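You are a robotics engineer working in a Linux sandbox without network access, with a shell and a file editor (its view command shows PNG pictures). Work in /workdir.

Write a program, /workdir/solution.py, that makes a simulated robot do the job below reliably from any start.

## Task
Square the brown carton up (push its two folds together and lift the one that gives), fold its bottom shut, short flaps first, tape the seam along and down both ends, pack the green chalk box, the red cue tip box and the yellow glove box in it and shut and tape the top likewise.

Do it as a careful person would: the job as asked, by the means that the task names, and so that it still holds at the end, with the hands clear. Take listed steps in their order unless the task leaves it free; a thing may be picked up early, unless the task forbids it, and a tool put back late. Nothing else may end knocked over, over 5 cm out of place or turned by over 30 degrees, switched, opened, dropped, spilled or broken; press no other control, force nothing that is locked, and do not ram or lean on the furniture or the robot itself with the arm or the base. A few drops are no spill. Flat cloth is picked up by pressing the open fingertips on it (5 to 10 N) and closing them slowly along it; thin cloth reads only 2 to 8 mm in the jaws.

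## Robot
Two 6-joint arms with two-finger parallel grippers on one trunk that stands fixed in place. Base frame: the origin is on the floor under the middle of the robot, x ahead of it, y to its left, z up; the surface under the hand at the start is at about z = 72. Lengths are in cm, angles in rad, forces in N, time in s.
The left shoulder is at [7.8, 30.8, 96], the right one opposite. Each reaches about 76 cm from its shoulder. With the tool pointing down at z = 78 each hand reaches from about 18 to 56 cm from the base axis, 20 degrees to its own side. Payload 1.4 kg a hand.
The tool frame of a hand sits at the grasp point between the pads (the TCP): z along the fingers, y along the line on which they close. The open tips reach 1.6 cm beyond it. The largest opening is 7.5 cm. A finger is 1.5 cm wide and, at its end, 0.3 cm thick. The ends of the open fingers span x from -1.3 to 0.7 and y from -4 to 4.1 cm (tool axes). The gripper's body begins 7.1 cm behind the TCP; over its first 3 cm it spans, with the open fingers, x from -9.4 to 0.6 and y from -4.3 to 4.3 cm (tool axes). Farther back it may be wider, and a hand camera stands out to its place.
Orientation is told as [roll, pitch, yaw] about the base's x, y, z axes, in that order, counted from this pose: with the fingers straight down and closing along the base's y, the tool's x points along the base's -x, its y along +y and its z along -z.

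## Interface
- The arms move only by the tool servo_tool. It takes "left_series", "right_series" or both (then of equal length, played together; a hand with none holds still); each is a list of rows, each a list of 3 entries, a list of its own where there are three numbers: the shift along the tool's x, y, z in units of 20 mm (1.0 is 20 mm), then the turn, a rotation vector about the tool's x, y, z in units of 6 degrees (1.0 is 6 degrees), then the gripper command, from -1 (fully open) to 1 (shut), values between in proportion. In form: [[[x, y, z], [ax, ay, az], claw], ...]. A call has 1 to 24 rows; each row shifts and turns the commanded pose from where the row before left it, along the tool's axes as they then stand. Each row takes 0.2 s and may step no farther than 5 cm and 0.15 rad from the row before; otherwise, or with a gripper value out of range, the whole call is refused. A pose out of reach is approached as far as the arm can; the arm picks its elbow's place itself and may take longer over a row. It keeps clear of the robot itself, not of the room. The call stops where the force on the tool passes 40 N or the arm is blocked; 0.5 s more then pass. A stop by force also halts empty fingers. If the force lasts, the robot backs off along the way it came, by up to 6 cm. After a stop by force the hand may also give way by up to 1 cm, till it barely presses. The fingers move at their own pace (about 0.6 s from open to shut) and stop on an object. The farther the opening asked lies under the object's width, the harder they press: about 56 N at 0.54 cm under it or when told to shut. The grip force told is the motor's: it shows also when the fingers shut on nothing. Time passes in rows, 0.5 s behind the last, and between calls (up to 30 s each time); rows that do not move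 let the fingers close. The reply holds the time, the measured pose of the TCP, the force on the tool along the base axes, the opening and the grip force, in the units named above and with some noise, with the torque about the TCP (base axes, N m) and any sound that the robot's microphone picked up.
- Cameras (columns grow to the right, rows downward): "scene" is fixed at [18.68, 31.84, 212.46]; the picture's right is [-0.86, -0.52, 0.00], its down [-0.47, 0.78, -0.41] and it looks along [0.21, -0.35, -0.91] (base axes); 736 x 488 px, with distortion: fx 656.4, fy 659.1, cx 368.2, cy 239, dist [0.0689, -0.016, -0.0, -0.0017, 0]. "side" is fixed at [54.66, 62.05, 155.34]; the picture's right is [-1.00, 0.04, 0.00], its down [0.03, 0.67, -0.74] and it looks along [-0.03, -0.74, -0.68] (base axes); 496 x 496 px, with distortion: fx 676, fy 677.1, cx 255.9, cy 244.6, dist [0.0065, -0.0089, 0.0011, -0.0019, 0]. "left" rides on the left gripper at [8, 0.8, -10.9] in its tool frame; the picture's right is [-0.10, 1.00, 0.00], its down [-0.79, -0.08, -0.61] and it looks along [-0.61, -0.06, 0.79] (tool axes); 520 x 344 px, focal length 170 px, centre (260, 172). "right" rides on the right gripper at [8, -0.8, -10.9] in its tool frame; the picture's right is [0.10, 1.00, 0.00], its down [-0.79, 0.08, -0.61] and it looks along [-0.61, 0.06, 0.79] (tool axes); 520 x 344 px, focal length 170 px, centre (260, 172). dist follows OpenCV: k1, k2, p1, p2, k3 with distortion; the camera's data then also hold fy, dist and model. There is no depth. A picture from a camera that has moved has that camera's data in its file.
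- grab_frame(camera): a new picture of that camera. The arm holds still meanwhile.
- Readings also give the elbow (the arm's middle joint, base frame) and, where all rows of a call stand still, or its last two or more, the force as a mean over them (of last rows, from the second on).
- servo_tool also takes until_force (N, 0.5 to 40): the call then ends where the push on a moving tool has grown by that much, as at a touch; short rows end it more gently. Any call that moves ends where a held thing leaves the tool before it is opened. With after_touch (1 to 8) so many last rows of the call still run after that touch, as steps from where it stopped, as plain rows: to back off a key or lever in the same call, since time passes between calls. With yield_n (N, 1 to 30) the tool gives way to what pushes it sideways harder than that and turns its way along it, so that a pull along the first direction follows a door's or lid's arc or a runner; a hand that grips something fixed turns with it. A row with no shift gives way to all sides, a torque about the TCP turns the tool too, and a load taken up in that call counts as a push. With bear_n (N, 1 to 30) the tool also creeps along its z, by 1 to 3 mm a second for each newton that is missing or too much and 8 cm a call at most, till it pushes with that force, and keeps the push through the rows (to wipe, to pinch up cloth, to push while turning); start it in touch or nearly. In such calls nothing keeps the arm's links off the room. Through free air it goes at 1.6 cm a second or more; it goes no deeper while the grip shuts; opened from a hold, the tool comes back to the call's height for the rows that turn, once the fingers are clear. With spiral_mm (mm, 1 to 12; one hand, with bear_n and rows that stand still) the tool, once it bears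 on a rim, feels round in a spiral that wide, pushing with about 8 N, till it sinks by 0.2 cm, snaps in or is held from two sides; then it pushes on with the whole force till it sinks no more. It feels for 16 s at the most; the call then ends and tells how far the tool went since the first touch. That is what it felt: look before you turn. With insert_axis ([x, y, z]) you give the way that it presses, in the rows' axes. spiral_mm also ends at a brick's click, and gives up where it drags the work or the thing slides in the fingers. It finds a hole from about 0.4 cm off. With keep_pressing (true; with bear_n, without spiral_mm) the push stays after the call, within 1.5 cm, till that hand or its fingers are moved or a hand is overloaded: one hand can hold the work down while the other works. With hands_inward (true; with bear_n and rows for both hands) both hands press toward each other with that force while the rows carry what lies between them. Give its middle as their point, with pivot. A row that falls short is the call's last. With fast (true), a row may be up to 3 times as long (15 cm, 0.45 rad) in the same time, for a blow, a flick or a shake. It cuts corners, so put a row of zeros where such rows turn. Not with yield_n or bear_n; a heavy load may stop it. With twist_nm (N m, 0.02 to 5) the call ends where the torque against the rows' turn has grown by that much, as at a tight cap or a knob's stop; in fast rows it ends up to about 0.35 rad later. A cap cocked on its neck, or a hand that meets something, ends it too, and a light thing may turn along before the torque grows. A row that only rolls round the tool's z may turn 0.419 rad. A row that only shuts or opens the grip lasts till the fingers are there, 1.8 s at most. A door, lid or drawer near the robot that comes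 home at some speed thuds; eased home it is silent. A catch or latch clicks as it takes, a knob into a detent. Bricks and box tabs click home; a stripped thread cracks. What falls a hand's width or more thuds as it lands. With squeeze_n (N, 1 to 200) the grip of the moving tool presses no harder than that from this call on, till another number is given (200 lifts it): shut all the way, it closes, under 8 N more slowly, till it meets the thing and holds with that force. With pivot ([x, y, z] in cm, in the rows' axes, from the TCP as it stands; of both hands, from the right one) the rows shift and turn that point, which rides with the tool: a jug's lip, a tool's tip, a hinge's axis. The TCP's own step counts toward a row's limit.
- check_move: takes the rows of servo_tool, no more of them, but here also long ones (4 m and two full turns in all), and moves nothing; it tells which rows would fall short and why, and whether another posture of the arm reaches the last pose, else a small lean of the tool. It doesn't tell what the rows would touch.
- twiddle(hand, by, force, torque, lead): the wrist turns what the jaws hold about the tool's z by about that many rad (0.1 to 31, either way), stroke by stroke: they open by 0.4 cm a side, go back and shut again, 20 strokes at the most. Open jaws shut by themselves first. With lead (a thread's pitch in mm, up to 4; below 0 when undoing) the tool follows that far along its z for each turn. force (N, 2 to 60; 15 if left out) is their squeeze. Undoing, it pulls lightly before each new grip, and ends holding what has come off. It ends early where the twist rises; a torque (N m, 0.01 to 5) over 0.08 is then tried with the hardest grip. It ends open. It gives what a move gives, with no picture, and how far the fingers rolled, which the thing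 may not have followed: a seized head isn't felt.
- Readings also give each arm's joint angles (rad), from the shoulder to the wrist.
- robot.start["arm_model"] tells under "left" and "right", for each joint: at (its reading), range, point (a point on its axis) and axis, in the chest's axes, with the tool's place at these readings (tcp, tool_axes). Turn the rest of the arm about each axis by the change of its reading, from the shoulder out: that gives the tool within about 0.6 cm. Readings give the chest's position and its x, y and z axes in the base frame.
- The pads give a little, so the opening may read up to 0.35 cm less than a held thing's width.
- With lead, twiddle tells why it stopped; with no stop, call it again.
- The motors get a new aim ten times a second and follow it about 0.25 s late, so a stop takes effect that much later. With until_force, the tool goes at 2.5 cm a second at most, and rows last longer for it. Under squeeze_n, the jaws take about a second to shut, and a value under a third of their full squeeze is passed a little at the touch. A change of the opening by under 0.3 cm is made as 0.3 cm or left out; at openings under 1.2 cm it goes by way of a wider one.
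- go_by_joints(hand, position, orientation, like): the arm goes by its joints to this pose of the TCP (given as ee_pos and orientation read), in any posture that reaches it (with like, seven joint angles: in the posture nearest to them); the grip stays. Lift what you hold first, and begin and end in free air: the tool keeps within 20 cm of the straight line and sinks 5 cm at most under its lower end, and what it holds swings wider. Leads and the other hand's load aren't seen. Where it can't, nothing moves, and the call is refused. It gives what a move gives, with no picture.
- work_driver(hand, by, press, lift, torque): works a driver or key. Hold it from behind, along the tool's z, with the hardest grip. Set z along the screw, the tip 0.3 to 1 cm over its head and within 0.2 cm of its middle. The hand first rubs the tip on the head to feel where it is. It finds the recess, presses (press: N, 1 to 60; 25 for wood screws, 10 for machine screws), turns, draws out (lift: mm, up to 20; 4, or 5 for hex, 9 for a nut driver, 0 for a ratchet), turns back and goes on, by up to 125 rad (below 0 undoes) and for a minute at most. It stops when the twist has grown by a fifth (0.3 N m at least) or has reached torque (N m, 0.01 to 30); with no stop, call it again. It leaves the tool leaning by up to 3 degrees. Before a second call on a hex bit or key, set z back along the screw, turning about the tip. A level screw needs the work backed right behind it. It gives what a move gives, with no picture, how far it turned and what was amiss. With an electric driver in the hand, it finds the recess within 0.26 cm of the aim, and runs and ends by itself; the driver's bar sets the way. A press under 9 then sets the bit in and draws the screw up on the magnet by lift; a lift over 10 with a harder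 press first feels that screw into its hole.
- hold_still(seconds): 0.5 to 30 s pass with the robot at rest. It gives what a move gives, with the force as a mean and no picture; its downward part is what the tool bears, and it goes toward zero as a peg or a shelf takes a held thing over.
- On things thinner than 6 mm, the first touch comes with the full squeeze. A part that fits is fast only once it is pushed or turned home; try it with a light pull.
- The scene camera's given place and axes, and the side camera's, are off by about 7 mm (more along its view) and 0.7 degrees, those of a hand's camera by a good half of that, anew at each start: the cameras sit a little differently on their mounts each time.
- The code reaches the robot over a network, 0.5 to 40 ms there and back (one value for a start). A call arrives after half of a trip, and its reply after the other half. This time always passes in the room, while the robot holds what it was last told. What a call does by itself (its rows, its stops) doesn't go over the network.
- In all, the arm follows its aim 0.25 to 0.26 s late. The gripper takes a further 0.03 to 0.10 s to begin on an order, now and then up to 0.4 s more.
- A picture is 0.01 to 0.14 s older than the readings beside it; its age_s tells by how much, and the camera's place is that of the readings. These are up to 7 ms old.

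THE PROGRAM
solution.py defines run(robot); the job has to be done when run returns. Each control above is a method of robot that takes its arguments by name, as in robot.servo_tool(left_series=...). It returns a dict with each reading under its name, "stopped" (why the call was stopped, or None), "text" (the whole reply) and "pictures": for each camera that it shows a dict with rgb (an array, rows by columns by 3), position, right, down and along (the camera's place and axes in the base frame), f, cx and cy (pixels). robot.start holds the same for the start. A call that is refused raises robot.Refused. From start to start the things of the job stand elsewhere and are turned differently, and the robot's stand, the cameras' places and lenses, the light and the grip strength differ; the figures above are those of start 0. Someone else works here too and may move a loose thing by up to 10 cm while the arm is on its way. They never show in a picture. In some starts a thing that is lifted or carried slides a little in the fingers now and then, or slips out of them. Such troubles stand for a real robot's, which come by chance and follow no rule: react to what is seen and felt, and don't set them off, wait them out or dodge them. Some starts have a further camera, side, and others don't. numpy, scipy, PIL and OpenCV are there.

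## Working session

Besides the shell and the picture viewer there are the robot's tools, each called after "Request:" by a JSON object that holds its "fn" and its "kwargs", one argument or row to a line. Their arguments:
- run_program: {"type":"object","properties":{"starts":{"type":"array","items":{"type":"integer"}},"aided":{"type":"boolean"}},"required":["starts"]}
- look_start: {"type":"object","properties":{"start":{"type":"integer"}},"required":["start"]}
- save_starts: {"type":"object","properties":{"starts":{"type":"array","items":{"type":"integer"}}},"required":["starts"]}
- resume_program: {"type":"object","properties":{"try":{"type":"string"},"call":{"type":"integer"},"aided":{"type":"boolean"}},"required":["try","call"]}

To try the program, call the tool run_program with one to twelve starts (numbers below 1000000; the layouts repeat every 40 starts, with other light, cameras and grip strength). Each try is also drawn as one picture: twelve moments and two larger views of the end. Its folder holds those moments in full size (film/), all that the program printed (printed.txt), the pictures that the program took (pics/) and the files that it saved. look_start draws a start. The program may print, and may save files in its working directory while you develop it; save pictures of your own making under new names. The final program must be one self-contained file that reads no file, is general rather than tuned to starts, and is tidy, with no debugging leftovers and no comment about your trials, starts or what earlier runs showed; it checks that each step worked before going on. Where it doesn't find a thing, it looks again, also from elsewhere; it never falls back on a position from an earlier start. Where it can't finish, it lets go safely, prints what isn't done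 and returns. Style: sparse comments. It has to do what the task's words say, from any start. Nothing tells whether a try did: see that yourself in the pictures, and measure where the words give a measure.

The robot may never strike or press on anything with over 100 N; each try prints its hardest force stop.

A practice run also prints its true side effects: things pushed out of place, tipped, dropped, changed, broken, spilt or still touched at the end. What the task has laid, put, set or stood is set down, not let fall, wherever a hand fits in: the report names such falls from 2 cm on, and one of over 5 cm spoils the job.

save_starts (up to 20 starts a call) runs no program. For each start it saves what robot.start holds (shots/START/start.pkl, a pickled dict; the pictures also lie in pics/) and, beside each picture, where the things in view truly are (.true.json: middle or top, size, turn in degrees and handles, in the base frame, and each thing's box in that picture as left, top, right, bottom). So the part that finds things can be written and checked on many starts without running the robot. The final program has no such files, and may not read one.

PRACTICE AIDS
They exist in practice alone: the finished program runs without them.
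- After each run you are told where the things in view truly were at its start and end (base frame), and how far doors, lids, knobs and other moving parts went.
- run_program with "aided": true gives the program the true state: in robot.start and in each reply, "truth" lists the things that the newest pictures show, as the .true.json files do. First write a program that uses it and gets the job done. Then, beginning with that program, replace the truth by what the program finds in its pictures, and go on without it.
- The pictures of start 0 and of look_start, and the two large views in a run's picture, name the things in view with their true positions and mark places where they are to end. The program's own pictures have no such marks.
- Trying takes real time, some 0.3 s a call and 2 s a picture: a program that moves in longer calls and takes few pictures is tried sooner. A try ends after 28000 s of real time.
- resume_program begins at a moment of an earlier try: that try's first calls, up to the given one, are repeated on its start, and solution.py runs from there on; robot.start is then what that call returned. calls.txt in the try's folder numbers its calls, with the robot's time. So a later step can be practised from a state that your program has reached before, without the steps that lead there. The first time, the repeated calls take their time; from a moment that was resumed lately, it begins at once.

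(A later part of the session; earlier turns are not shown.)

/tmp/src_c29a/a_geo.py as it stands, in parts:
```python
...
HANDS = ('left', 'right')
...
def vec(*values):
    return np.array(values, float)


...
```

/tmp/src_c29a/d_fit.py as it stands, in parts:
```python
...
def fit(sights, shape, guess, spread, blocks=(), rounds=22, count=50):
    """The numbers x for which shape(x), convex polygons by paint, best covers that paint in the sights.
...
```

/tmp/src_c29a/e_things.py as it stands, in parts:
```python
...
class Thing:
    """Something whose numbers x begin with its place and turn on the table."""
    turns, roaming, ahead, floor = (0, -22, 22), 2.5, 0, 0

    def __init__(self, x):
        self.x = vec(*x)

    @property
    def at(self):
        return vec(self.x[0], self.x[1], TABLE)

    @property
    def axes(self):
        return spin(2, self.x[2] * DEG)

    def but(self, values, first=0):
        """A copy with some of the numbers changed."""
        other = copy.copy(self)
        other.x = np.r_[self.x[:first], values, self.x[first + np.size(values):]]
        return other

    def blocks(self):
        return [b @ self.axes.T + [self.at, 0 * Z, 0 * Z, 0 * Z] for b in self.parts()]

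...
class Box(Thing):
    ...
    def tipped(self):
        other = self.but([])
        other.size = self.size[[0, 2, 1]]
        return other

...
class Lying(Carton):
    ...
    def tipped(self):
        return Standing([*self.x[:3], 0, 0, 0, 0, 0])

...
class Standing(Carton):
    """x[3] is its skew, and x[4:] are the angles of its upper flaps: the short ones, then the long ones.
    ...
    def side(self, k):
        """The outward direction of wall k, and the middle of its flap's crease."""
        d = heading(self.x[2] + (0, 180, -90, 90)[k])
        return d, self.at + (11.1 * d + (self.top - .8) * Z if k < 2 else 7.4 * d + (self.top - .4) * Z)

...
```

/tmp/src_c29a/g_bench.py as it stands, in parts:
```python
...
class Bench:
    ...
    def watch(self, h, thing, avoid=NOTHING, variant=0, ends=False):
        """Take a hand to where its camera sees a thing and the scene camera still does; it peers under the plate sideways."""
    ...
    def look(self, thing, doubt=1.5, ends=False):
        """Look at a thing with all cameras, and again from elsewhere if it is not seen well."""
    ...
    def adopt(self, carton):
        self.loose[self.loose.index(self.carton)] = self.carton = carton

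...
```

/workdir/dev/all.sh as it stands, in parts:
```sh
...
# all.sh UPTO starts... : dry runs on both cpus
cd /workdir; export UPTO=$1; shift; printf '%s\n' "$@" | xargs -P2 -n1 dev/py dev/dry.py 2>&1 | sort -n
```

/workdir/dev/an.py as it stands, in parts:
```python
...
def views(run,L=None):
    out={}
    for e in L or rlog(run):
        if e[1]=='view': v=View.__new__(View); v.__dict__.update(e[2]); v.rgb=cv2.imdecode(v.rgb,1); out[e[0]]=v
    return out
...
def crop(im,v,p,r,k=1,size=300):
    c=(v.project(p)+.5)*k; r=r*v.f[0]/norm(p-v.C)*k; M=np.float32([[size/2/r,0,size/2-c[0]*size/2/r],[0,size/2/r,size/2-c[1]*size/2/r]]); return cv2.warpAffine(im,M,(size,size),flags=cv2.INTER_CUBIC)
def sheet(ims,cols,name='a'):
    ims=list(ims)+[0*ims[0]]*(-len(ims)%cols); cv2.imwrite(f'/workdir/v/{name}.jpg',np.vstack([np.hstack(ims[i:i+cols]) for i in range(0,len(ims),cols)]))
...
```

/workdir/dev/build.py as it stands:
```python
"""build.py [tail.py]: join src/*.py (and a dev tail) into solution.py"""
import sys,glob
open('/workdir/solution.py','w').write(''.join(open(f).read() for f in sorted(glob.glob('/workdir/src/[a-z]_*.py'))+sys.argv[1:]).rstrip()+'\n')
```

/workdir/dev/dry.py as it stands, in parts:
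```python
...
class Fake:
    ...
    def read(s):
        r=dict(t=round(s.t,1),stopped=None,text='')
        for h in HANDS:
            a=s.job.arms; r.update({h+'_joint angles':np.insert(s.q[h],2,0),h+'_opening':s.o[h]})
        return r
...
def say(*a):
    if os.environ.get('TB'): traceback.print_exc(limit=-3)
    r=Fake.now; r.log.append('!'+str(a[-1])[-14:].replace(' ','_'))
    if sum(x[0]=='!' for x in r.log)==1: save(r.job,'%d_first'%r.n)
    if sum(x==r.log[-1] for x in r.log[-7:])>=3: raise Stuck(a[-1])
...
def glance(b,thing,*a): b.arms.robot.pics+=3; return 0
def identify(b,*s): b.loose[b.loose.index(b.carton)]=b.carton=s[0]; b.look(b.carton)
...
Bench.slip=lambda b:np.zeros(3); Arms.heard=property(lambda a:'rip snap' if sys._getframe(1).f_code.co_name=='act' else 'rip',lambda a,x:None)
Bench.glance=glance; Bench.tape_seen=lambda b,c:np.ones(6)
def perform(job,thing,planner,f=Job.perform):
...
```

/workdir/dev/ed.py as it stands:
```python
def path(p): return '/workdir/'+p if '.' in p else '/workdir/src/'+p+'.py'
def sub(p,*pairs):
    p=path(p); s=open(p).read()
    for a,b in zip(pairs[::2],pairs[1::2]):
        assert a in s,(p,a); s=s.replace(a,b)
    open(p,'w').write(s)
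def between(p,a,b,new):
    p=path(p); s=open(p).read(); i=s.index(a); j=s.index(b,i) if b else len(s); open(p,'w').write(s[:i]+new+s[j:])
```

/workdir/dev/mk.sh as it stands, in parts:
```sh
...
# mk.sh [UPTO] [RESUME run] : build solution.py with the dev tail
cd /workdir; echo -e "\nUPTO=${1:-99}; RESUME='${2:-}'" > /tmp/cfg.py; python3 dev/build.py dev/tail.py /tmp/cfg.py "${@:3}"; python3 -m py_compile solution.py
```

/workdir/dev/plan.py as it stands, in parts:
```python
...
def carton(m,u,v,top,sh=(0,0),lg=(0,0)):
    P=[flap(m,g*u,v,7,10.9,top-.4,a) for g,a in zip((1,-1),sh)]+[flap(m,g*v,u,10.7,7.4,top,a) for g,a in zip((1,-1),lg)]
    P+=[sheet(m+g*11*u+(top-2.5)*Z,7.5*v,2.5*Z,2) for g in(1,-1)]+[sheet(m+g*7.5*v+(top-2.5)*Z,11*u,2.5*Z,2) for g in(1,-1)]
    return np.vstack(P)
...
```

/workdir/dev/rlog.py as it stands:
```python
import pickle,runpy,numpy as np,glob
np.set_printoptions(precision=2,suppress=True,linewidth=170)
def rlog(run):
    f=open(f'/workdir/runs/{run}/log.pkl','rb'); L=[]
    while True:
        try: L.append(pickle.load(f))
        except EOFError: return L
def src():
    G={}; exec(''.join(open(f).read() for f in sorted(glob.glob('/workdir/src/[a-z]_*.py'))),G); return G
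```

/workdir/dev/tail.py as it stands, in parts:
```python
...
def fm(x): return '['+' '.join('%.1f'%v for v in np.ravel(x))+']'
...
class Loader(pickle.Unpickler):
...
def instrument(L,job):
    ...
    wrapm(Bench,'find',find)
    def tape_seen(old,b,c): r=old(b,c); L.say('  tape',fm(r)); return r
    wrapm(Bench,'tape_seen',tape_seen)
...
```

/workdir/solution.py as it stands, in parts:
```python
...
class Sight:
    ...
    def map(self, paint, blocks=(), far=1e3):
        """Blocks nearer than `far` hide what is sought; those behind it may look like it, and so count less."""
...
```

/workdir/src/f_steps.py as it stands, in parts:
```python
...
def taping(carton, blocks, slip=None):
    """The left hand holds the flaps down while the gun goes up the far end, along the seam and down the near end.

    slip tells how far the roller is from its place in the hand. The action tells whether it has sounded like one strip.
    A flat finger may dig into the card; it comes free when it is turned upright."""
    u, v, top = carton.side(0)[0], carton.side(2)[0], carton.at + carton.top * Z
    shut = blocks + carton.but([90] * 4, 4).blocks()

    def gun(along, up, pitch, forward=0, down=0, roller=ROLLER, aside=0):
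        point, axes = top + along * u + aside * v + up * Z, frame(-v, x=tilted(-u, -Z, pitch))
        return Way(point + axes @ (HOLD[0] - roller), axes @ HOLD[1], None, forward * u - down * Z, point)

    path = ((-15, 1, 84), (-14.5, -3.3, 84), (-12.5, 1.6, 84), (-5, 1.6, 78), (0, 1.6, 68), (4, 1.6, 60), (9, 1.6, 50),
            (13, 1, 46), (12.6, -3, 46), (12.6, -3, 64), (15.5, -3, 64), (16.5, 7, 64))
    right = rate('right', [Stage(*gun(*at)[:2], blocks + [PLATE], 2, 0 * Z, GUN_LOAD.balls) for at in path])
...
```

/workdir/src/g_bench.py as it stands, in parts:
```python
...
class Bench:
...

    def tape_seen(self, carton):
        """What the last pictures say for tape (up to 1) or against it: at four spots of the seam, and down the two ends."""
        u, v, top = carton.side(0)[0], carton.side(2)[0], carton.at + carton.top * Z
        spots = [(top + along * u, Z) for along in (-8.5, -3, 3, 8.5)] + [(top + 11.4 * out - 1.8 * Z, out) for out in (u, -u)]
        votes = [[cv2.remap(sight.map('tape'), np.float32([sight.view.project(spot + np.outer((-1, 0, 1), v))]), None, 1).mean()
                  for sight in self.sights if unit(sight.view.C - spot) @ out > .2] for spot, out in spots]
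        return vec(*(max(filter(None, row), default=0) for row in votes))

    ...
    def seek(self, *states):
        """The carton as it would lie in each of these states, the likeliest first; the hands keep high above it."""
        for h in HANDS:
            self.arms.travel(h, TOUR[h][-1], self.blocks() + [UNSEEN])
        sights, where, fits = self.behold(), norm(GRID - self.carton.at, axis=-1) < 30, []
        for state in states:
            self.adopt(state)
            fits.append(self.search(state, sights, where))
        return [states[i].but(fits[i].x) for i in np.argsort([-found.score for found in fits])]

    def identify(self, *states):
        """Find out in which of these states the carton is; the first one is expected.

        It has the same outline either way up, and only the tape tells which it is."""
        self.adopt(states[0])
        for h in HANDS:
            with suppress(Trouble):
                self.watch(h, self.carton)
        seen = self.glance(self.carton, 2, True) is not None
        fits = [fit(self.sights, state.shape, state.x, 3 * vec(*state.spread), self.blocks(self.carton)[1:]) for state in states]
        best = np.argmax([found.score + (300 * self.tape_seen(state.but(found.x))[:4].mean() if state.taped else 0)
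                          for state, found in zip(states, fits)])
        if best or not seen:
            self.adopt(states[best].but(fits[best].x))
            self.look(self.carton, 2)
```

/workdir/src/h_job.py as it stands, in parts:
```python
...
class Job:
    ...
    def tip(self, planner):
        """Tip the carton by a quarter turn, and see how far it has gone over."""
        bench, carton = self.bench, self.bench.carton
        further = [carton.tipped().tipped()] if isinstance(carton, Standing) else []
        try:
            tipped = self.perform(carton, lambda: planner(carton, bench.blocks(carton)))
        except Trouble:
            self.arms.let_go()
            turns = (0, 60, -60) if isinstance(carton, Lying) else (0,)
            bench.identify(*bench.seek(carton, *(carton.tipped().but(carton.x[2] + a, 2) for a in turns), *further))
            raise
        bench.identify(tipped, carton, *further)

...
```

```bash
cd /workdir && grep -n "taped" src/*.py | cut -c1-150; cat > /tmp/e.py <<'EOF'
from ed import *
between('g_bench',"    def identify(self","","""    def identify(self, *states):
        \"\"\"Find out in which of these states the carton is; the first one is expected.\"\"\"
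        self.adopt(states[0])
        for h in HANDS:
            with suppress(Trouble):
                self.watch(h, self.carton)
        seen = self.glance(self.carton, 2, True) is not None
        fits = [fit(self.sights, state.shape, state.x, 3 * vec(*state.spread), self.blocks(self.carton)[1:]) for state in states]
        best = np.argmax([found.score for found in fits])
        if best or not seen:
            self.adopt(states[best].but(fits[best].x))
            self.look(self.carton, 2)
        if isinstance(self.carton, Standing) and any(isinstance(state, Toppled) for state in states):
            self.adopt(self.way_up(self.carton))

    def way_up(self, carton):
        \"\"\"The carton has the same outline either way up; a strip that stands out along its top tells its bottom.\"\"\"
        shut = Standing([*carton.x[:4], 92, 92, 90, 90])
        seam, *beside = (self.tape_seen(shut, aside)[:4].mean() for aside in (0, -5, 5))
        return shut if seam - np.mean(beside) > (.95 if carton.upright else .6) else Standing([*carton.x[:4], 0, 0, 0, 0], True)
""")
sub('g_bench',"def tape_seen(self, carton):","def tape_seen(self, carton, aside=0):",
"""        u, v, top = carton.side(0)[0], carton.side(2)[0], carton.at + carton.top * Z
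""","""        u, v = carton.side(0)[0], carton.side(2)[0]
        top = carton.at + carton.top * Z + aside * v
""")
sub('h_job',"        further = [carton.tipped().tipped()] if isinstance(carton, Standing) else []\n","",
"for a in turns), *further))","for a in turns)))","bench.identify(tipped, carton, *further)","bench.identify(tipped, carton)")
sub('e_things',"""    @property
    def taped(self):
        return self.x[6:].min() > 89

""","")
sub('dev/tail.py',"def tape_seen(old,b,c): r=old(b,c); L.say('  tape',fm(r)); return r","def tape_seen(old,b,c,*a): r=old(b,c,*a); L.say('  tape',fm(r),*a); return r")
sub('dev/dry.py',"Bench.tape_seen=lambda b,c:","Bench.tape_seen=lambda b,c,*a:")
EOF
dev/py /tmp/e.py; grep -n "taped" src/*.py | cut -c1-150; sed -n '/^class Carton/,/^class Lying/p' src/e_things.py;  dev/py dev/ends.py 131
```

```text
src/e_things.py:126:    name, paint, least, upright, taped = 'carton', 'brown', .55, False, False
src/e_things.py:161:    def taped(self):
src/g_bench.py:236:        best = np.argmax([found.score + (300 * self.tape_seen(state.but(found.x))[:4].mean() if state.taped else 0)
src/h_job.py:252:        """Where the carton can be shut and taped either way up; the arms do it best on a line across the table."""
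src/h_job.py:550:    print('The carton is packed and taped.')
src/e_things.py:126:    name, paint, least, upright, taped = 'carton', 'brown', .55, False, False
src/h_job.py:251:        """Where the carton can be shut and taped either way up; the arms do it best on a line across the table."""
src/h_job.py:549:    print('The carton is packed and taped.')
class Carton(Thing):
    """Made of sheets, each given by its middle and two half edges."""
    name, paint, least, upright, taped = 'carton', 'brown', .55, False, False

    def parts(self):
        return [block(m, a, b, .2 * unit(np.cross(a, b))) for m, a, b in zip(*(s[0] for s in self.sheets(self.x[None])))]

    def shape(self, x):
        m, a, b = self.sheets(x)
        return {'brown': posed(x, np.stack([m - a - b, m + a - b, m + a + b, m - a + b], -2))}


class Lying(Carton):
```

View /workdir/v/a.jpg

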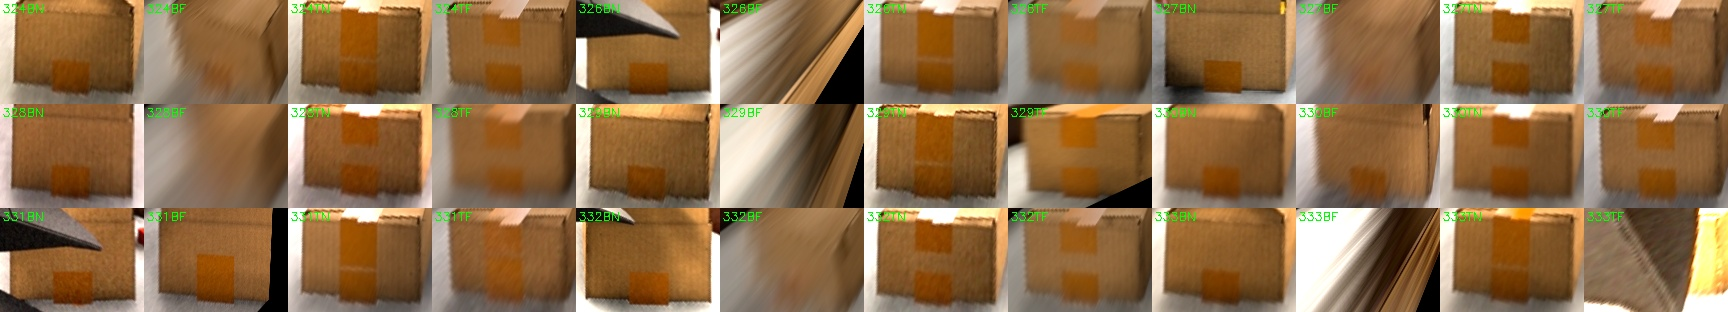

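```bash
cd /workdir && python3 - <<'EOF'
import sys; sys.path.insert(0,'dev')
from ed import *
sub('e_things',"name, paint, least, upright, taped = 'carton', 'brown', .55, False, False","name, paint, least, upright = 'carton', 'brown', .55, False")
EOF
grep -c "def way_up" src/g_bench.py
for s in 326 328 332; do echo == $s; grep -B7 -A9 TROUBLE runs/131_start$s/trace.txt | cut -c1-150; done; echo; grep -A14 'STEP 4' runs/131_start324/trace.txt | cut -c1-130 | tail -3;  grep -B8 ' 316 .* tape' runs/131_start324/trace.txt | cut -c1-130
```

```text
1
== 326
 508   978   see carton off0.3 [43.8 -8.1 148.0 1.8 0.0 -0.0 0.0 -0.0]  f0.69/1.6 cpu0.5
 508   978  ACT lowering
 514   990  done lowering
 514   990 STEP 9 folding its top shut
 514   990  plan folding_shorts left right room2.0 cpu0.2
 520  1003   see carton off0.3 [44.1 -8.0 148.0 2.9 0.0 0.0 0.0 -0.0]  f0.86/2.0 cpu0.6
 520  1003  ACT folding_shorts
 531  1018  TROUBLE a flap does not go down @ bend:1410 < push:1474 < act:1483 < act:2767 < perform:2209 < perform:2769 < step:2218 < act:2541
 542  1036   see carton off4.0 [46.6 -8.6 141.5 2.7 15.0 0.0 0.0 -0.0]  f0.75/3.0 f0.75/3.0 cpu1.4
 542  1036  plan spreading left right room2.9 cpu0.2
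 547  1048   see carton None [46.6 -8.6 141.5 2.7 15.0 0.0 0.0 -0.0]  f0.53/0.8 cpu0.6
 552  1054   see carton off0.1 [46.6 -8.6 141.6 3.5 15.0 0.0 0.0 -0.0]  f0.69/3.0 f0.69/3.0 cpu1.4
 552  1054  plan spreading left right room2.9 cpu0.2
 554  1062  ACT spreading
 560  1072  done spreading
 565  1078   see carton off0.3 [46.6 -8.8 141.8 3.2 15.0 0.1 0.0 -0.0]  f0.67/3.0 f0.67/3.0 cpu1.4
 565  1078  plan folding_shorts left right room1.7 cpu0.2
== 328
  73   178  ACT dragging
  77   187  done dragging
  82   196   see carton off0.5 [47.9 -13.3 -124.8 1.4]  f0.95/3.0 cpu0.5
  82   196  plan squaring left right room0.8 cpu0.1
  87   205   see carton off0.7 [48.1 -13.3 -126.2 -2.2]  f0.94/2.1 cpu0.5
  87   205  plan squaring left right room0.5 cpu0.1
  89   208  ACT squaring
  93   216  TROUBLE a fingertip has slipped over its fold @ act:1246 < act:2767 < perform:2209 < perform:2769 < step:2218 < act:2462
 104   234   see carton off0.9 [47.8 -12.8 -124.7 1.5]  f0.96/2.9 cpu0.4
 104   234  plan squaring left right room1.0 cpu0.1
 109   243   see carton off0.2 [47.9 -12.9 -124.5 -1.0]  f0.96/2.0 cpu0.5
 109   243  ACT squaring
 123   276  done squaring
 128   282   see carton off0.6 [46.6 -14.8 -125.2 32.2]  f0.93/2.9 cpu0.5
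 128   282  plan overfolding left right room2.2 cpu0.5
 134   295   see carton off0.3 [46.9 -14.6 -125.3 29.3]  f0.89/1.6 cpu0.7
 134   295  ACT overfolding
== 332
 177   353  plan standing_up left room-0.9 cpu0.1
 192   383   see carton off0.3 [44.5 -14.4 -188.5 -2.1 -0.0 0.1 -0.0 -0.0]  f0.93/2.6 cpu0.5
 192   383   hyp Standing [44.5 -14.4 -188.6 -2.2 0.0 0.1 -0.0 -0.0] f0.93/2.6 s1553
 192   383   hyp Standing [44.5 -14.4 -8.5 -2.1 0.0 0.0 0.0 -0.0] f0.93/2.6 s1553
 192   383   hyp Standing [44.5 -14.4 -188.5 -2.1 0.0 0.0 -0.0 -0.0] f0.93/2.6 s1569
 192   383   hyp Lying [45.7 -14.2 -72.5 86.6] f0.62/3.0 s1218
 197   387   see carton off0.1 [44.5 -14.4 -189.0 -2.1 0.0 0.0 -0.0 -0.0]  f0.93/2.6 cpu0.5
 197   387  TROUBLE the left hand finds no free way @ travel:618 < go:1936 < get_ready:2188 < perform:2199 < perform:2769 < tip:2258 < act:2497
 206   396   see carton off0.1 [44.5 -14.4 -189.3 -2.3 0.1 0.1 -0.0 -0.0]  f0.93/2.6 cpu0.5
 206   396  plan shifting right room2.5 cpu0.3
 210   401   see carton off0.7 [44.6 -14.6 -191.2 -0.6 0.1 0.1 -0.0 -0.0]  f0.91/2.3 cpu0.6
 210   401  plan shifting right room2.4 cpu0.3
 211   403  ACT shifting
 217   417  done shifting
 223   427   see carton off1.7 [43.7 -11.3 -219.7 -5.3 0.1 0.1 -0.0 -0.1]  f0.96/2.3 cpu0.5
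 223   427 STEP 3 folding its bottom shut
 223   427  plan folding_shorts left right room1.1 cpu0.1

 277   557   see carton off0.4 [41.7 -16.4 153.1 -0.7 92.0 92.0 58.7 51.4]  f0.88/1.3 cpu0.3
 277   557  ACT taping
 282   567      ! [('heard', 'rip')]
 293   590      ! [('heard', 'rip')]
 294   592      ! [('heard', 'rip, rip')]
 295   594      ! [('heard', 'rip')]
 296   596      ! [('heard', 'rip')]
 299   602      ! [('heard', 'rip')]
 300   605      ! [('heard', 'snap')]
 303   612  done taping
 316   638   see carton off0.5 [41.6 -16.1 152.2 -0.9 92.0 92.0 90.0 90.0]  f0.95/3.0 cpu0.5
 316   638   tape [0.1 0.7 1.0 1.0 1.0 0.0]
```

```bash
cd /workdir && awk '/STEP 2/{p=1} /STEP 3/{p=0} p' runs/131_start332/trace.txt | cut -c1-150 | head -12; cat > /tmp/a.py <<'EOF'
from an import *
ims=[]
for run,n in (('131_start324',316),('131_start324',693),('131_start325',420),('131_start333',713)):
    L=rlog(run); V=views(run,L); g=[e[2] for e in L if e[1]=='glance' and e[0]==n][-1]; c=Standing(g['d']['x'],g['d']['upright'])
    for k in sorted(k for k in V if k<=n)[-3:]:
        ims.append(crop(V[k].rgb[...,::-1],V[k],c.at+c.top*Z,18,1,260))
sheet(ims,6)
EOF
dev/py /tmp/a.py
```

```text
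 117   252 STEP 2 standing it up
 117   252  plan sliding right room2.5 cpu0.0
 123   265   see red box off0.5 [55.8 -3.5 172.4]  f0.52/0.6 cpu0.4
 123   265  ACT sliding
 127   272  done sliding
 133   283   see red box off1.0 [55.5 0.0 179.2]  f0.83/2.4 f0.77/2.8 cpu0.6
 133   283  plan standing_up right room1.0 cpu0.1
 137   290   see carton off0.6 [47.6 -24.9 -128.1 91.3]  f0.96/1.3 cpu0.5
 137   290  plan standing_up right room0.9 cpu0.1
 138   291  ACT standing_up
 146   316  done standing_up
 151   321   see carton off2.7 [41.0 -6.9 142.3 -2.6 0.0 0.0 -0.0 0.0]  f0.93/2.7 cpu0.5
```

View /workdir/v/a.jpg

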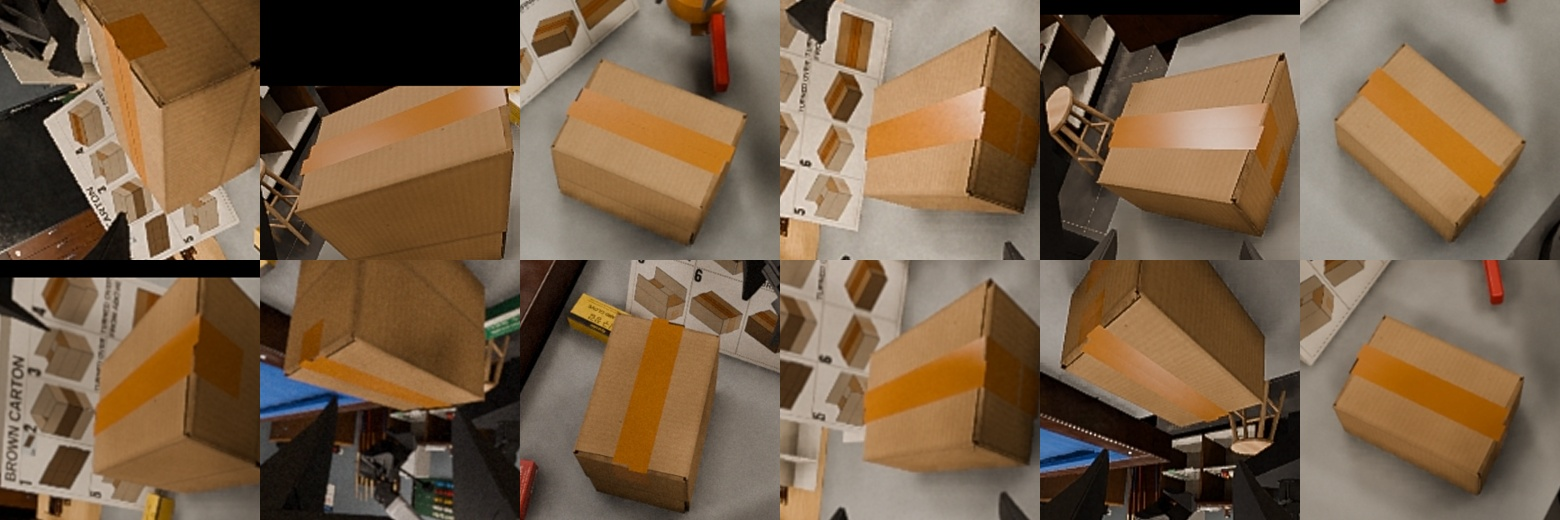

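```bash
cd /workdir && awk '/STEP 2/{p=1} /STEP 3/{p=0} p' runs/131_start332/trace.txt | cut -c1-150 | sed -n 12,32p; sed -n '/^class Lying/,/^class Standing/p' src/e_things.py;  sed -n '/^def carry/,/^def shifting/p' src/f_steps.py
```

```text
 151   321   see carton off2.7 [41.0 -6.9 142.3 -2.6 0.0 0.0 -0.0 0.0]  f0.93/2.7 cpu0.5
 151   321   hyp Standing [41.0 -6.9 142.3 -2.5 0.0 0.0 -0.0 -0.0] f0.93/2.7 s1386
 151   321   hyp Lying [44.1 -5.2 -128.3 80.3] f0.74/2.7 s1423
 156   326   see carton off5.3 [43.8 -7.2 -139.5 86.1]  f0.65/2.9 f0.67/2.9 cpu1.5
 156   326  plan standing_up right room-0.1 cpu0.1
 157   332      ! [('right hand out of reach, approached as far as the arm can', "row 18 (row 18: the arm would meet the robot's body; short by 1.1 cm
 161   332   see carton None [43.8 -7.2 -139.5 86.1]  f0.81/1.9 cpu0.5
 167   339   see carton off8.4 [45.5 -9.1 -119.7 82.0]  f0.69/2.8 f0.70/2.8 cpu1.6
 167   339  plan standing_up right room0.1 cpu0.1
 172   346   see carton None [45.5 -9.1 -119.7 82.0]  f0.52/2.0 cpu0.6
 177   353   see carton off14.7 [45.5 -17.5 -98.6 96.5]  f0.61/3.0 f0.63/3.0 cpu1.4
 177   353  plan standing_up left room-0.9 cpu0.1
 192   383   see carton off0.3 [44.5 -14.4 -188.5 -2.1 -0.0 0.1 -0.0 -0.0]  f0.93/2.6 cpu0.5
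 192   383   hyp Standing [44.5 -14.4 -188.6 -2.2 0.0 0.1 -0.0 -0.0] f0.93/2.6 s1553
 192   383   hyp Standing [44.5 -14.4 -8.5 -2.1 0.0 0.0 0.0 -0.0] f0.93/2.6 s1553
 192   383   hyp Standing [44.5 -14.4 -188.5 -2.1 0.0 0.0 -0.0 -0.0] f0.93/2.6 s1569
 192   383   hyp Lying [45.7 -14.2 -72.5 86.6] f0.62/3.0 s1218
 197   387   see carton off0.1 [44.5 -14.4 -189.0 -2.1 0.0 0.0 -0.0 -0.0]  f0.93/2.6 cpu0.5
 197   387  TROUBLE the left hand finds no free way @ travel:618 < go:1936 < get_ready:2188 < perform:2199 < perform:2769 < tip:2258 < act:2497
 206   396   see carton off0.1 [44.5 -14.4 -189.3 -2.3 0.1 0.1 -0.0 -0.0]  f0.93/2.6 cpu0.5
 206   396  plan shifting right room2.5 cpu0.3
class Lying(Carton):
    """On its front wall, whose middle is its place; x[3] is how far its end walls have risen."""
    spread, height, across, ahead = (1, 1, 3, 2), .8, 22, 7.5

    def tipped(self):
        return Standing([*self.x[:3], 0, 0, 0, 0, 0])

    def sheets(self, x):
        rise = tilted(X, Z, x[:, 3])
        end = (11 + .3 * rise[:, 2:]) * X
        ring = np.stack([.8 * Z - end, -end, end, end + 15 * rise + .8 * Z, 15 * rise + .8 * Z - end, .8 * Z - end], 1)
        return (ring[:, 1:] + ring[:, :-1]) / 2, np.diff(ring, axis=1) / 2, np.broadcast_to(12.55 * Y, (len(x), 5, 3))


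class Standing(Carton):
def carry(arms, h, ways):
    """Pinch a flap at the first way, take it through the others and let go."""
    arms.move(step=1.5, **{h: ways[0]})
    arms.grip(h, 0, 25)
    if arms.width(h) > 1.5:
        raise Trouble('the fingers have not closed on the flap')
    arms.move(step=1, swing=.06, **{h: ways[1:-2]})
    with suppress(Trouble):
        arms.move(step=.5, swing=.05, **{h: ways[-2:]})
    arms.grip(h, 3.5)
    arms.withdraw(h)


def standing_up(carton, goal, blocks, safe):
    """One hand takes an end flap, tips the carton up, bottom uppermost, and drags it square toward the goal.

    With the fingers' linkage uppermost the hand has to lean far, or that would run into the flap above."""
    (e, t, _), plans = carton.axes.T, []
    corners = SIGNS[:, 1:] * [11.4, 12.55, 7.7] @ carton.axes.T
    edges = np.vstack([(corners + corners[np.arange(8) ^ k]) / 2 for k in (0, 1, 2, 4)])
    for h in HANDS:
        g, whole = SIDE[h], wrap(goal[2] - carton.x[2], 180)
        yaws = np.unique(np.r_[whole * np.linspace(0, 1, 6), (whole - 180 * np.sign(whole)) * np.linspace(0, 1, 6)])
        k, yaw, share, aside = combinations(range(5), yaws, (1, .5, 0), (0, -4, 4))
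        lean, flip = vec(30, 45, 60, 60, 68)[k], vec(1, 1, 1, -1, -1)[k]
        R = frame(tilted(-Z, t, lean), y=flip[:, None] * e)
        pinch = g * 11 * e + 7 / np.tan(carton.x[3] * DEG) * e - 9.6 * t - .7 * Z
        end = carton.at + share[:, None] * (vec(*goal[:2], TABLE) - carton.at) + aside[:, None] * t
        drag = g * np.cross(heading(carton.x[2] + yaw), Z)

        def pose(angle, at, up):
            Q = turn(Z, yaw * np.clip((angle - 40) / 50, 0, 1)) @ turn(-e, angle)
            return at + (12.55 * np.sin(angle * DEG) + 7.7 * np.cos(angle * DEG) + up) * Z, Q

        poses = [pose(a, carton.at + (end - 4 * drag - carton.at) * a / 90, max(a - 78, 0) / 8) for a in range(0, 91, 10)]
        poses += [pose(90, end - 4 * drag, 0), pose(90, end + 2 * drag, 0)]
        P, Rs = [m + Q @ pinch for m, Q in poses], [Q @ R for _, Q in poses]
        swept = np.concatenate([place(m, Q, edges) for m, Q in poses[2::2] + poses[-1:]], 1)
        cost = (norm(end[:, :2] - goal[:2], axis=1) / 2 + abs(wrap(yaw - whole, 180)) / 8 + vec(.5, 0, .5, 2, 1.5)[k]
                + 15 * intrusion(swept, blocks[1:] + [PLATE]) + 30 * np.maximum(-safe(swept[:, -len(edges):]), 0))
        options = rate(h, [Stage(P[0] - 7 * R[..., 2], R, blocks + carton.blocks(), 5)]
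                       + [Stage(P[n], Rs[n], blocks) for n in (0, 3, *range(5, 12))], cost, 1)
        i = options.index[0]
        ways = [Way(p[i], Q[i]) for p, Q in zip(P, Rs)]

        def act(arms, h=h, ways=ways, x=(*end[i, :2], goal[2] + wrap(yaw[i] - whole, 180))):
            carry(arms, h, ways)
            return carton.tipped().but(x)

        plans.append(lone(options, {h: Way(ways[0].p - 7 * R[i, :, 2], R[i], 5)}, act))
    return better(plans)


def shifting(carton, goal, blocks, safe):
```

```bash
cd /workdir && sed -n '/^def fit/,/^def [g-z]/p' src/d_fit.py | head -60; cat > /tmp/a.py <<'EOF'
import glob,re,collections
for f in sorted(glob.glob('/workdir/runs/1[1-3]*/trace.txt')):
    G=collections.defaultdict(list)
    for l in open(f):
        m=re.match(r' *(\d+) +\d+ +hyp (\w+) \[(.*)\] f([\d.]+)/([\d.]+) s(\d+)',l)
        if m: G[m[1]].append((m[2][0],float(m[4]),int(m[6])))
    for n,g in G.items():
        best={}
        for c,fl,s in g: best[c]=max(best.get(c,(0,0)),(s,fl))
        if len(best)<2: continue
        (a,(s1,f1)),(b,(s2,f2))=list(best.items())[:2]
        if s1/s2<1.12 or f1/f2<1.1: print(f[14:26],n,a,s1,f1,b,s2,f2,'  s%.2f f%.2f'%(s1/s2,f1/f2))
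EOF
python3 /tmp/a.py
```

```text
def fit(sights, shape, guess, spread, blocks=(), rounds=22, count=50):
    """The numbers x for which shape(x), convex polygons by paint, best covers that paint in the sights.

    Also gives the balance of the votes inside the outline, and in how many views' worth it is seen."""
    rng, guess, spread = np.random.default_rng(0), vec(*guess), vec(*spread)
    first = shape(guess[None])
    middle, layers = np.mean([polygons[0].mean((0, 1)) for polygons in first.values()], 0), []
    for sight in sights:
        far = norm(middle - sight.view.C)
        if (middle - sight.view.C) @ sight.view.A[:, 2] > .4 * far:
            layers += [(sight.view, paint, sight.map(paint, blocks, far), far / sight.view.f[0]) for paint in first]

    def cover(corners, votes):
        low = np.clip(corners.min((0, 1)) // 16, 0, votes.shape[::-1])
        part = votes[low[1]:max(corners[..., 1].max() // 16 + 2, 0), low[0]:max(corners[..., 0].max() // 16 + 2, 0)]
        mask = np.zeros(part.shape, np.uint8)
        for polygon in np.int32(corners - 16 * low) if part.size else ():
            cv2.fillConvexPoly(mask, polygon, 1, cv2.LINE_8, 4)
        return part[mask.view(bool)]

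    mean, cov = guess, np.diag(spread ** 2)
    for k in range(rounds):
        tries = mean + rng.normal(size=(count * (3 if k < 2 else 1), len(mean))) @ np.linalg.cholesky(cov).T
        drawn, score = shape(tries), -.3 * (((tries - guess) / spread) ** 2).sum(1)
        for view, paint, votes, scale in layers:
            score += [cover(corners, votes).sum() * scale * .2 for corners in np.int32(16 * view.project(drawn[paint]))]
        best = tries[np.argsort(-score)[:count // 5]]
        step, mean = best - mean, best.mean(0)
        cov = .45 * cov + .55 * (.3 * step.T @ step / len(best) + .7 * np.cov(best.T)) + 1e-6 * np.diag(spread ** 2)
    drawn, total, shown, seen = shape(mean[None]), 0, 1e-6, 0
    for view, paint, votes, scale in layers:
        corners = view.project(drawn[paint][0])
        inside = cover(np.int32(16 * corners), votes)
        total, shown = total + np.sign(inside).sum() * scale, shown + np.count_nonzero(inside) * scale
        seen += np.count_nonzero(inside) / max(cv2.contourArea(cv2.convexHull(np.float32(corners.reshape(-1, 2)))), 1)
    return Fit(mean, total / shown, seen / len(first), score.max())


def posed(x, points):
110_start120 144 S 1386 0.95 L 1293 0.69   s1.07 f1.38
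110_start120 355 T 1353 0.92 S 1259 0.82   s1.07 f1.12
110_start121 329 T 1244 0.78 S 1170 0.66   s1.06 f1.18
110_start122 360 T 1161 0.78 S 1045 0.63   s1.11 f1.24
110_start123 375 T 1059 0.79 S 1097 0.74   s0.97 f1.07
110_start124 365 T 1319 0.83 S 1212 0.69   s1.09 f1.20
113_start131 356 T 1237 0.84 S 1123 0.69   s1.10 f1.22
113_start132 147 S 1497 0.96 L 1599 0.73   s0.94 f1.32
113_start132 177 S 1551 0.95 L 1408 0.73   s1.10 f1.30
113_start132 387 T 1246 0.88 S 1215 0.8   s1.03 f1.10
113_start133 419 T 1466 0.93 S 1328 0.75   s1.10 f1.24
113_start135 421 T 1400 0.89 S 1285 0.77   s1.09 f1.16
113_start136 385 T 1423 0.87 S 1306 0.75   s1.09 f1.16
113_start137 476 T 1324 0.84 S 1204 0.7   s1.10 f1.20
113_start138 419 T 1206 0.8 S 1130 0.68   s1.07 f1.18
116_start142 361 T 1058 0.79 S 952 0.65   s1.11 f1.22
116_start143 301 T 1233 0.83 S 1117 0.7   s1.10 f1.19
116_start147 128 S 1613 0.97 L 1587 0.71   s1.02 f1.37
116_start147 373 T 1280 0.84 S 1206 0.71   s1.06 f1.18
116_start150 438 T 1512 0.91 S 1410 0.8   s1.07 f1.14
116_start172 145 S 1529 0.96 L 1675 0.73   s0.91 f1.32
116_start172 166 S 1835 0.96 L 1665 0.69   s1.10 f1.39
116_start172 397 T 1381 0.9 S 1305 0.79   s1.06 f1.14
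119_start193 140 S 1559 0.97 L 1404 0.67   s1.11 f1.45
119_start194 377 T 1351 0.91 S 1235 0.77   s1.09 f1.18
119_start196 438 T 1411 0.91 S 1289 0.74   s1.09 f1.23
119_start214 479 T 1279 0.89 S 1155 0.77   s1.11 f1.16
124_start235 355 T 1266 0.83 S 1165 0.71   s1.09 f1.17
124_start236 649 T 1285 0.85 S 1183 0.72   s1.09 f1.18
124_start238 377 T 1465 0.92 S 1316 0.75   s1.11 f1.23
124_start239 444 T 1241 0.87 S 1125 0.73   s1.10 f1.19
127_start270 423 T 1331 0.86 S 1190 0.69   s1.12 f1.25
127_start279 368 T 1363 0.85 S 1221 0.68   s1.12 f1.25
127_start281 381 T 1281 0.86 S 1270 0.76   s1.01 f1.13
127_start294 581 T 1149 0.88 S 1040 0.73   s1.10 f1.21
131_start325 462 T 1247 0.79 S 1182 0.69   s1.05 f1.14
131_start325 526 T 1157 0.7 S 1559 0.86   s0.74 f0.81
131_start325 552 T 1115 0.69 S 1416 0.83   s0.79 f0.83
131_start325 575 T 1215 0.69 S 1509 0.8   s0.81 f0.86
131_start325 711 T 1287 0.71 S 1689 0.89   s0.76 f0.80
131_start329 395 T 1325 0.86 S 1231 0.75   s1.08 f1.15
131_start330 300 T 1308 0.83 S 1188 0.68   s1.10 f1.22
131_start332 151 S 1386 0.93 L 1423 0.74   s0.97 f1.26
131_start332 401 T 1188 0.82 S 1123 0.73   s1.06 f1.12
```

```bash
cd /workdir && grep -n "^Fit" src/d_fit.py; cat > /tmp/e.py <<'EOF'
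from ed import *
sub('g_bench',"np.argsort([-found.score for found in fits])","np.argsort([-merit(found) for found in fits])",
"np.argmax([found.score for found in fits])","np.argmax([merit(found) for found in fits])")
sub('d_fit',"def posed(x, points):",'''def merit(found):
    """Compares fits of different shapes: the score alone would favour the larger one."""
    return max(found.score, 0) * found.fill ** 3


def posed(x, points):''')
EOF
dev/py /tmp/e.py; sed -n '/^def bend/,/^def folding_long/p' src/f_steps.py
```

```text
91:Fit = namedtuple('Fit', 'x fill seen score')
def bend(arms, h, carton, k, at, first=0, backed=True):
    """Push a flap in along its arc, as hard as its crease asks for; the other hand bears against that."""
    d, force = carton.side(k)[0], 4
    for angle in np.linspace(first, 90, 2 + int(85 - first) // 15)[1:]:
        way, face, along = at(angle), tilted(d, Z, angle), tilted(Z, -d, angle)
        push = -face if way.force is None else way.force
        for _ in range(4):
            arms.move(step=.7, **{h: way._replace(force=force * push), OTHER[h]: Way(force=-force * backed * (push @ d) * d)})
            off, before = arms.pose(h)[0] - arms.goal(h)[0], force
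            behind = 5.5 * np.arctan2(-off @ push, 5.5 + off @ along)
            force = np.clip(force + .8 * behind / arms.give(h, unit(push)) / (push @ push), 1, 12)
            if behind < .8 or force < before + 1:
                break
        if behind > (1 if angle > 70 else 1.8) or norm(off) > 3.5:
            raise Trouble('a flap does not go down')
        carton.x[4 + k] = max(carton.x[4 + k], angle - 45)


def spreading(carton, blocks):
    """The fingertips bend both long flaps outward a little, since one that leans in bars the short flaps' way."""
    R, options, found = cone(-Z, (0, 15, 30, 45)), {}, {}
    i, along = combinations(range(len(R)), (-6, 0, 6))
    R, walls = R[i], blocks + carton.blocks()
    for h, k in zip(HANDS, (2, 3)):
        d = carton.side(k)[0]
        P = tcp(carton.on_flap(k, 0, 5.3, -.3)[0] + along[:, None] * carton.side(0)[0], R, d)
        stages = [Stage(P - 1.8 * d + up * Z, R, walls) for up in (5, 0)] + [Stage(P + 2 * d, R, blocks)]
        options[h], found[h] = rate(h, stages, R[:, 2, 2] + 1 + abs(along) / 20), (P, d)
    *picks, spare = pair(options['left'], options['right'], [(0, 0), (1, 1)])

    def at(out, up=0, force=0):
        return {h: Way(P[i] + out * d + up * Z, R[i], 0, force * d) for (h, (P, d)), i in zip(found.items(), picks)}

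    def act(arms):
        for station in (-1.8,), (0,), (2, 0, 3), (2, 0, 3), (-1.8,), (-1.8, 5):
            arms.move(step=.8, rows=5, **at(*station))

    return Plan(spare, at(-1.8, 5), act)


def over_end(carton, k, R, aside, angle, opening=7.5, gap=.2):
    """The TCP for the inner finger to push short flap k; past 90 degrees the jaws straddle the end wall."""
    d, crease = carton.side(k)
    y = R[..., 1] * np.sign(R[..., 1] @ d)[..., None]
    aside = np.cross(d, Z) * np.asarray(aside)[..., None]
    if angle > 90:
        return tcp(crease + (.4 + gap) * d - 3.5 * Z + aside - y * opening / 2 + y * Z * opening, R)
    point = carton.on_flap(k, angle, np.interp(angle, [0, 90], [6, 5.3]), gap + .4)[0]
    return tcp(point + aside + y * (opening / 2 + .3 * np.cos(angle * DEG)), R)


def folding_shorts(carton, blocks):
    """Each hand folds a short flap in, and then both clamp them far past flat, so that they stay down.

    The right hand steadies the carton for the first flap, and that flap, held between the walls, keeps it square."""
    options, found, end = {}, {}, {'left': 0, 'right': 1}
    walls, steady = blocks + carton.blocks()[6:8], carton.x[5] < 12
    for h, k in end.items():
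        d = carton.side(k)[0]
        side, lean, flip, aside = combinations(np.arange(-40, 41, 5), (0, 8, 16), (1, -1), range(-3, 4))
        square = turn(d, side) @ frame(-Z, y=flip[:, None] * d)
        R = turn(np.cross(Z, d), lean) @ square
        pinch = tcp(carton.on_flap(k, 0, 4.5, .2)[0], square)
        stages = [Stage(over_end(carton, k, R, aside, *at), R, walls, 7.5)
                  for at in ((0, 7.5, 2.5), (45, 7.5, 1), (90, 7.5, .5), (150, 2.6, 0))]
        if h == 'right':
            stages += [Stage(pinch - back * square[..., 2], square, walls, 4) for back in (0, 5)]
        options[h], found[h] = rate(h, stages, (lean + 12 * abs(aside)) / 50 + abs(side) / 80), (R, aside, square, pinch)
    *picks, spare = pair(options['left'], options['right'], [(0, 5), (2, 4), (3, 4), (3, 0), (3, 2), (3, 3), (2, 2)])
    found = {h: [column[i] for column in found[h]] for h, i in zip(HANDS, picks)}
    square, pinch = found['right'][2:]

    def at(h, angle, opening=7.5, gap=.2, up=0):
        R, aside = found[h][:2]
        return Way(over_end(carton, end[h], R, aside, angle, opening, gap) + up * Z, R, opening)

    def push(arms, h, backed):
        arms.move(step=1.2, **{h: at(h, 0, gap=.8)})
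        bend(arms, h, carton, end[h], partial(at, h), 0, backed)
        arms.move(step=.6, **{h: [at(h, 110, 7.5, 1.8, 1.5)._replace(force=-5 * Z), at(h, 110, 6.2, .2, 1.2)]})
        if (arms.pose(h)[0] - arms.goal(h)[0])[2] > 1.5:
            raise Trouble('the fingers do not get over an end wall')

    def act(arms):
        if steady:
            arms.move(step=1.2, right=Way(pinch))
            arms.grip('right', 0, 30)
        push(arms, 'left', steady)
        if steady:
            arms.grip('right', 4)
            wait = at('right', 0, gap=2.5)
            arms.move(right=[Way(pinch - 5 * square[:, 2]), wait._replace(p=wait.p - 3 * wait.R[:, 2]), wait])
        push(arms, 'right', True)
        arms.move(step=.6, **{h: at(h, 125, 5.6, .2)._replace(force=-3 * Z) for h in HANDS})
        arms.move(rows=6, **{h: at(h, 150, 2.6, 0)._replace(force=0 * Z) for h in HANDS})
        arms.wait(6)
        arms.move(rows=4, **{h: at(h, 125, 6, 1) for h in HANDS})
        arms.move(step=1, **{h: [at(h, 90), at(h, 90, up=4)] for h in HANDS})
        return carton.but([92, 92], 4)

    return Plan(spare, {'left': at('left', 0, gap=2.5), 'right': Way(pinch - 5 * square[:, 2], square, 4) if steady
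                        else at('right', 0, gap=2.5)}, act)


def folding_long(carton, k, blocks):
```

```bash
cd /workdir && python3 dev/build.py && python3 - <<'EOF'
import ast,re,collections
s=open('solution.py').read(); t=ast.parse(s)
print(len(s.split('\n')),'lines; longest',max(map(len,s.split('\n'))),'; >130:',sum(len(l)>130 for l in s.split('\n')))
W=collections.Counter(re.findall(r'\w+',s))
defs=set()
for n in ast.walk(t):
    if isinstance(n,(ast.FunctionDef,ast.ClassDef)): defs.add(n.name)
    if isinstance(n,(ast.Import,ast.ImportFrom)): defs|={a.asname or a.name for a in n.names}
    if isinstance(n,ast.Attribute) and isinstance(n.ctx,ast.Store): defs.add(n.attr)
for n in t.body:
    if isinstance(n,ast.Assign): defs|={m.id for x in n.targets for m in ast.walk(x) if isinstance(m,ast.Name)}
print('once:',[d for d in defs if W[d]<2])
for f in ast.walk(t):
    if isinstance(f,ast.FunctionDef):
        st={n.id for n in ast.walk(f) if isinstance(n,ast.Name) and isinstance(n.ctx,ast.Store)}|{a.arg for a in f.args.args}; ld={n.id for n in ast.walk(f) if isinstance(n,ast.Name) and isinstance(n.ctx,ast.Load)}
        if st-ld-{'_','self'}: print(f.name,st-ld-{'_','self'})
print(re.findall(r'.*(?:print\(|open\(|truth|pickle).*',s))
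EOF
sed -n 1,30p solution.py; grep -n '#' solution.py | grep -v -- '-----' | cut -c1-170
```

```text
2689 lines; longest 137 ; >130: 20
once: ['connected_components']
["                print('Trouble:', why)", "            print(f'Stopped while {name}: {trouble}. Not done:', '; '.join(name for name, _ in steps[i:]))", "    print('The carton is packed and taped.')"]
"""Square up a flat carton, tape its bottom, pack three boxes in it and tape its top."""
import copy
import itertools
import re
from collections import namedtuple
from contextlib import suppress
from functools import partial

import cv2
import numpy as np
from numpy.linalg import norm
from scipy.optimize import minimize
from scipy.sparse import coo_matrix
from scipy.sparse.csgraph import connected_components, dijkstra
from scipy.spatial.transform import Rotation

DEG = np.pi / 180
X, Y, Z = np.eye(3)
TABLE = 72.0
HANDS = ('left', 'right')
OTHER = {'left': 'right', 'right': 'left'}


class Trouble(Exception):
    """A step has not worked."""


class NoWay(Trouble):
    """No free way leads a hand to its goal."""

150:# Set by the calibration: true less read joint angles, and how far each arm's base lies from its place.
163:# Balls (x, y, z, radius) round the robot's parts.
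303:# Orientations in which a hand has failed; the next plan prefers others.
753:# Hue (degrees), its tolerance and half the usual saturation.
1145:# A step as planned: the least room it leaves, where the hands begin, the action, and the room that a lone hand takes.
1248:        # The stiff creases give to a hard push while the fold is low; higher up, it would throw the fingertips off.
1542:# In the gun's axes: its weight's centre, balls round it, and the pose of the hand that holds it.
1657:# The shares of the shift and of the turn that are made, and a detour on the way.
1839:# How far from the middle line and how high each box is to lie: two side by side, and the third across them.
1898:# Joint angles from which the hand cameras see the table from many sides; the last ones are the arms' rest.
```

```bash
cd /workdir && sed -i 's/import connected_components, dijkstra/import dijkstra/' src/a_geo.py && grep -n "connected_comp\|coo_matrix\|minimize" src/*.py dev/*.py | cut -c1-110 | head; awk 'length>130{print FILENAME":"FNR": "$0}' src/*.py
```

```text
src/a_geo.py:12:from scipy.optimize import minimize
src/a_geo.py:13:from scipy.sparse import coo_matrix
src/c_see.py:116:            D = coo_matrix(((np.hstack([slopes[0], slopes[1], -slopes[0], slopes[2]]) * trust
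src/d_fit.py:167:    x = min((minimize(loss, [45, y, -45], method='Powell') for y in (10, 25)), key=lambda fou
dev/ba.py:4:from scipy.sparse import coo_matrix
dev/ba.py:5:from scipy.sparse.csgraph import connected_components
dev/ba.py:44:        E=A(E); n,lab=connected_components(coo_matrix((np.ones(len(E)),E.T),(base[-1],)*2),direct
dev/guardfit.py:3:from scipy.optimize import minimize
dev/guardfit.py:24:x=minimize(f,X0,args=(tr,),jac=True,method='L-BFGS-B',options=dict(maxiter=120)).x
dev/keepfit.py:4:from scipy.optimize import minimize
src/b_arm.py:223:             shifts = np.vstack([vec([8, 0], [16, 0], [24, 0], [2, -6], [6, -11]) @ [Z, c.R[:, 2]], rng.uniform(.2, 1, (120, 1)) * (
src/d_fit.py:28:         r, g, b = np.moveaxis(cv2.GaussianBlur(view.rgb.astype(np.float32), (0, 0), .6) / np.float32(unit(white) * 3 ** .5), -1, 0)
src/e_things.py:118:                           vec([0, 0, 0], [4.3, -6.5, 0], [7.8, -7, 0], [11.6, -7, 0], [11.6, -4.5, 0], [8.9, -2.3, 0], [6.5, .6, 0])])
src/f_steps.py:37:         arms.move(**{h: [Way(force=-6 * Z), Way(P[-1] + Z, force=0 * Z), Way(P[-1] + 4 * Z + up)] for h, (_, P) in tracks.items()})
src/f_steps.py:67:     stop = rate('left', [Stage(far - 3.8 * e + Z, L, blocks), Stage(far - e + Z, L, blocks + carton.but(85, 3).blocks(), 0, 24 * e)],
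src/f_steps.py:239:                     + 15 * carton.meeting(passed, blocks[1:] + [UNDER_PLATE]) + 30 * np.maximum(-safe(carton.outline(passed[-1])), 0))
src/f_steps.py:380:     backs = rate(OTHER[h], [Stage(tcp(wall - gap * d, S, d), S, blocks + carton.blocks()) for gap in (3.5, 1)], (S[:, 2, 2] + 1) / 2)
src/f_steps.py:395:         arms.move(step=1, **{h: [hand(a, gap)._replace(force=0 * Z) for a, gap in ((75, .2), (60, .2), (45, .2), (30, .2), (25, 2.5))]})
src/f_steps.py:595:         aside, flip, lean, roll, follow = combinations((36, 44, 50, 56, 62), (1, -1), (-20, -10, 0, 10), range(0, 360, 15), (-.4, 0, .3))
src/f_steps.py:721:     B = np.concatenate([skin(Stage(path - apply(R, centre), R, None), box.size[1]), np.insert(path[:, :, None] + ends, 3, 1, -1)], 2)
src/g_bench.py:29:         return self.fixed + [grown(b, .6) for thing in self.loose if thing not in without and not thing.floor for b in thing.blocks()]
src/g_bench.py:100:         self.fixed.append(block(self.corner + 40 * away + (self.inside(self.gun.at)[1] + 47) * along, 40 * away, 30 * along, 7 * Z))
src/g_bench.py:149:             return {'roll': (p + x[:, :3] @ axes.T)[:, None, None] + (GUN_PAINTS['roll'] - HOLD[0]) @ np.swapaxes(Q, 1, 2)[:, None]}
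src/h_job.py:51:         hulls = {h: hull(chain(h, joints(h, way.p, way.R)[0]), way.opening or 0, arms.load[h].balls) for h, way in plan.ready.items()}
src/h_job.py:177:             cost = (norm(poses[:, :2] - box.x[:2], axis=1) / 3 + 6 * (poses[:, 2] != box.x[2]) + np.maximum(reach(poses) - 48, 0) / 3
src/h_job.py:222:                 + np.maximum(3 - distance(carton.outline(poses), others).min(1), 0) + unless(intrusion(zone, others) < 1.2 * now + .1))
src/h_job.py:275:                 + unless((gap > 1) & (gun.meeting(gun.toward(poses, 3), blocks[1:], 1.5) < .3) & (bench.safe(gun.outline(poses)) > 0)))
src/h_job.py:433:         return least([lambda: rolling(carton, blocks)] + [lambda: rolling(carton.tipped(), blocks)] * isinstance(carton, Standing))
src/h_job.py:474:             far.append(np.maximum(norm(stand, axis=1) - most + 2, 0) + np.maximum(norm(spot, axis=1) - most, 0) * np.where(j, 1.5, 1))
src/h_job.py:475:             barred.append(5 * max(norm(out) - 74, 0) + (norm(out) > 64) * np.maximum(19 - abs(np.cross(stand, unit(out))[:, 2]), 0) * 2)
```

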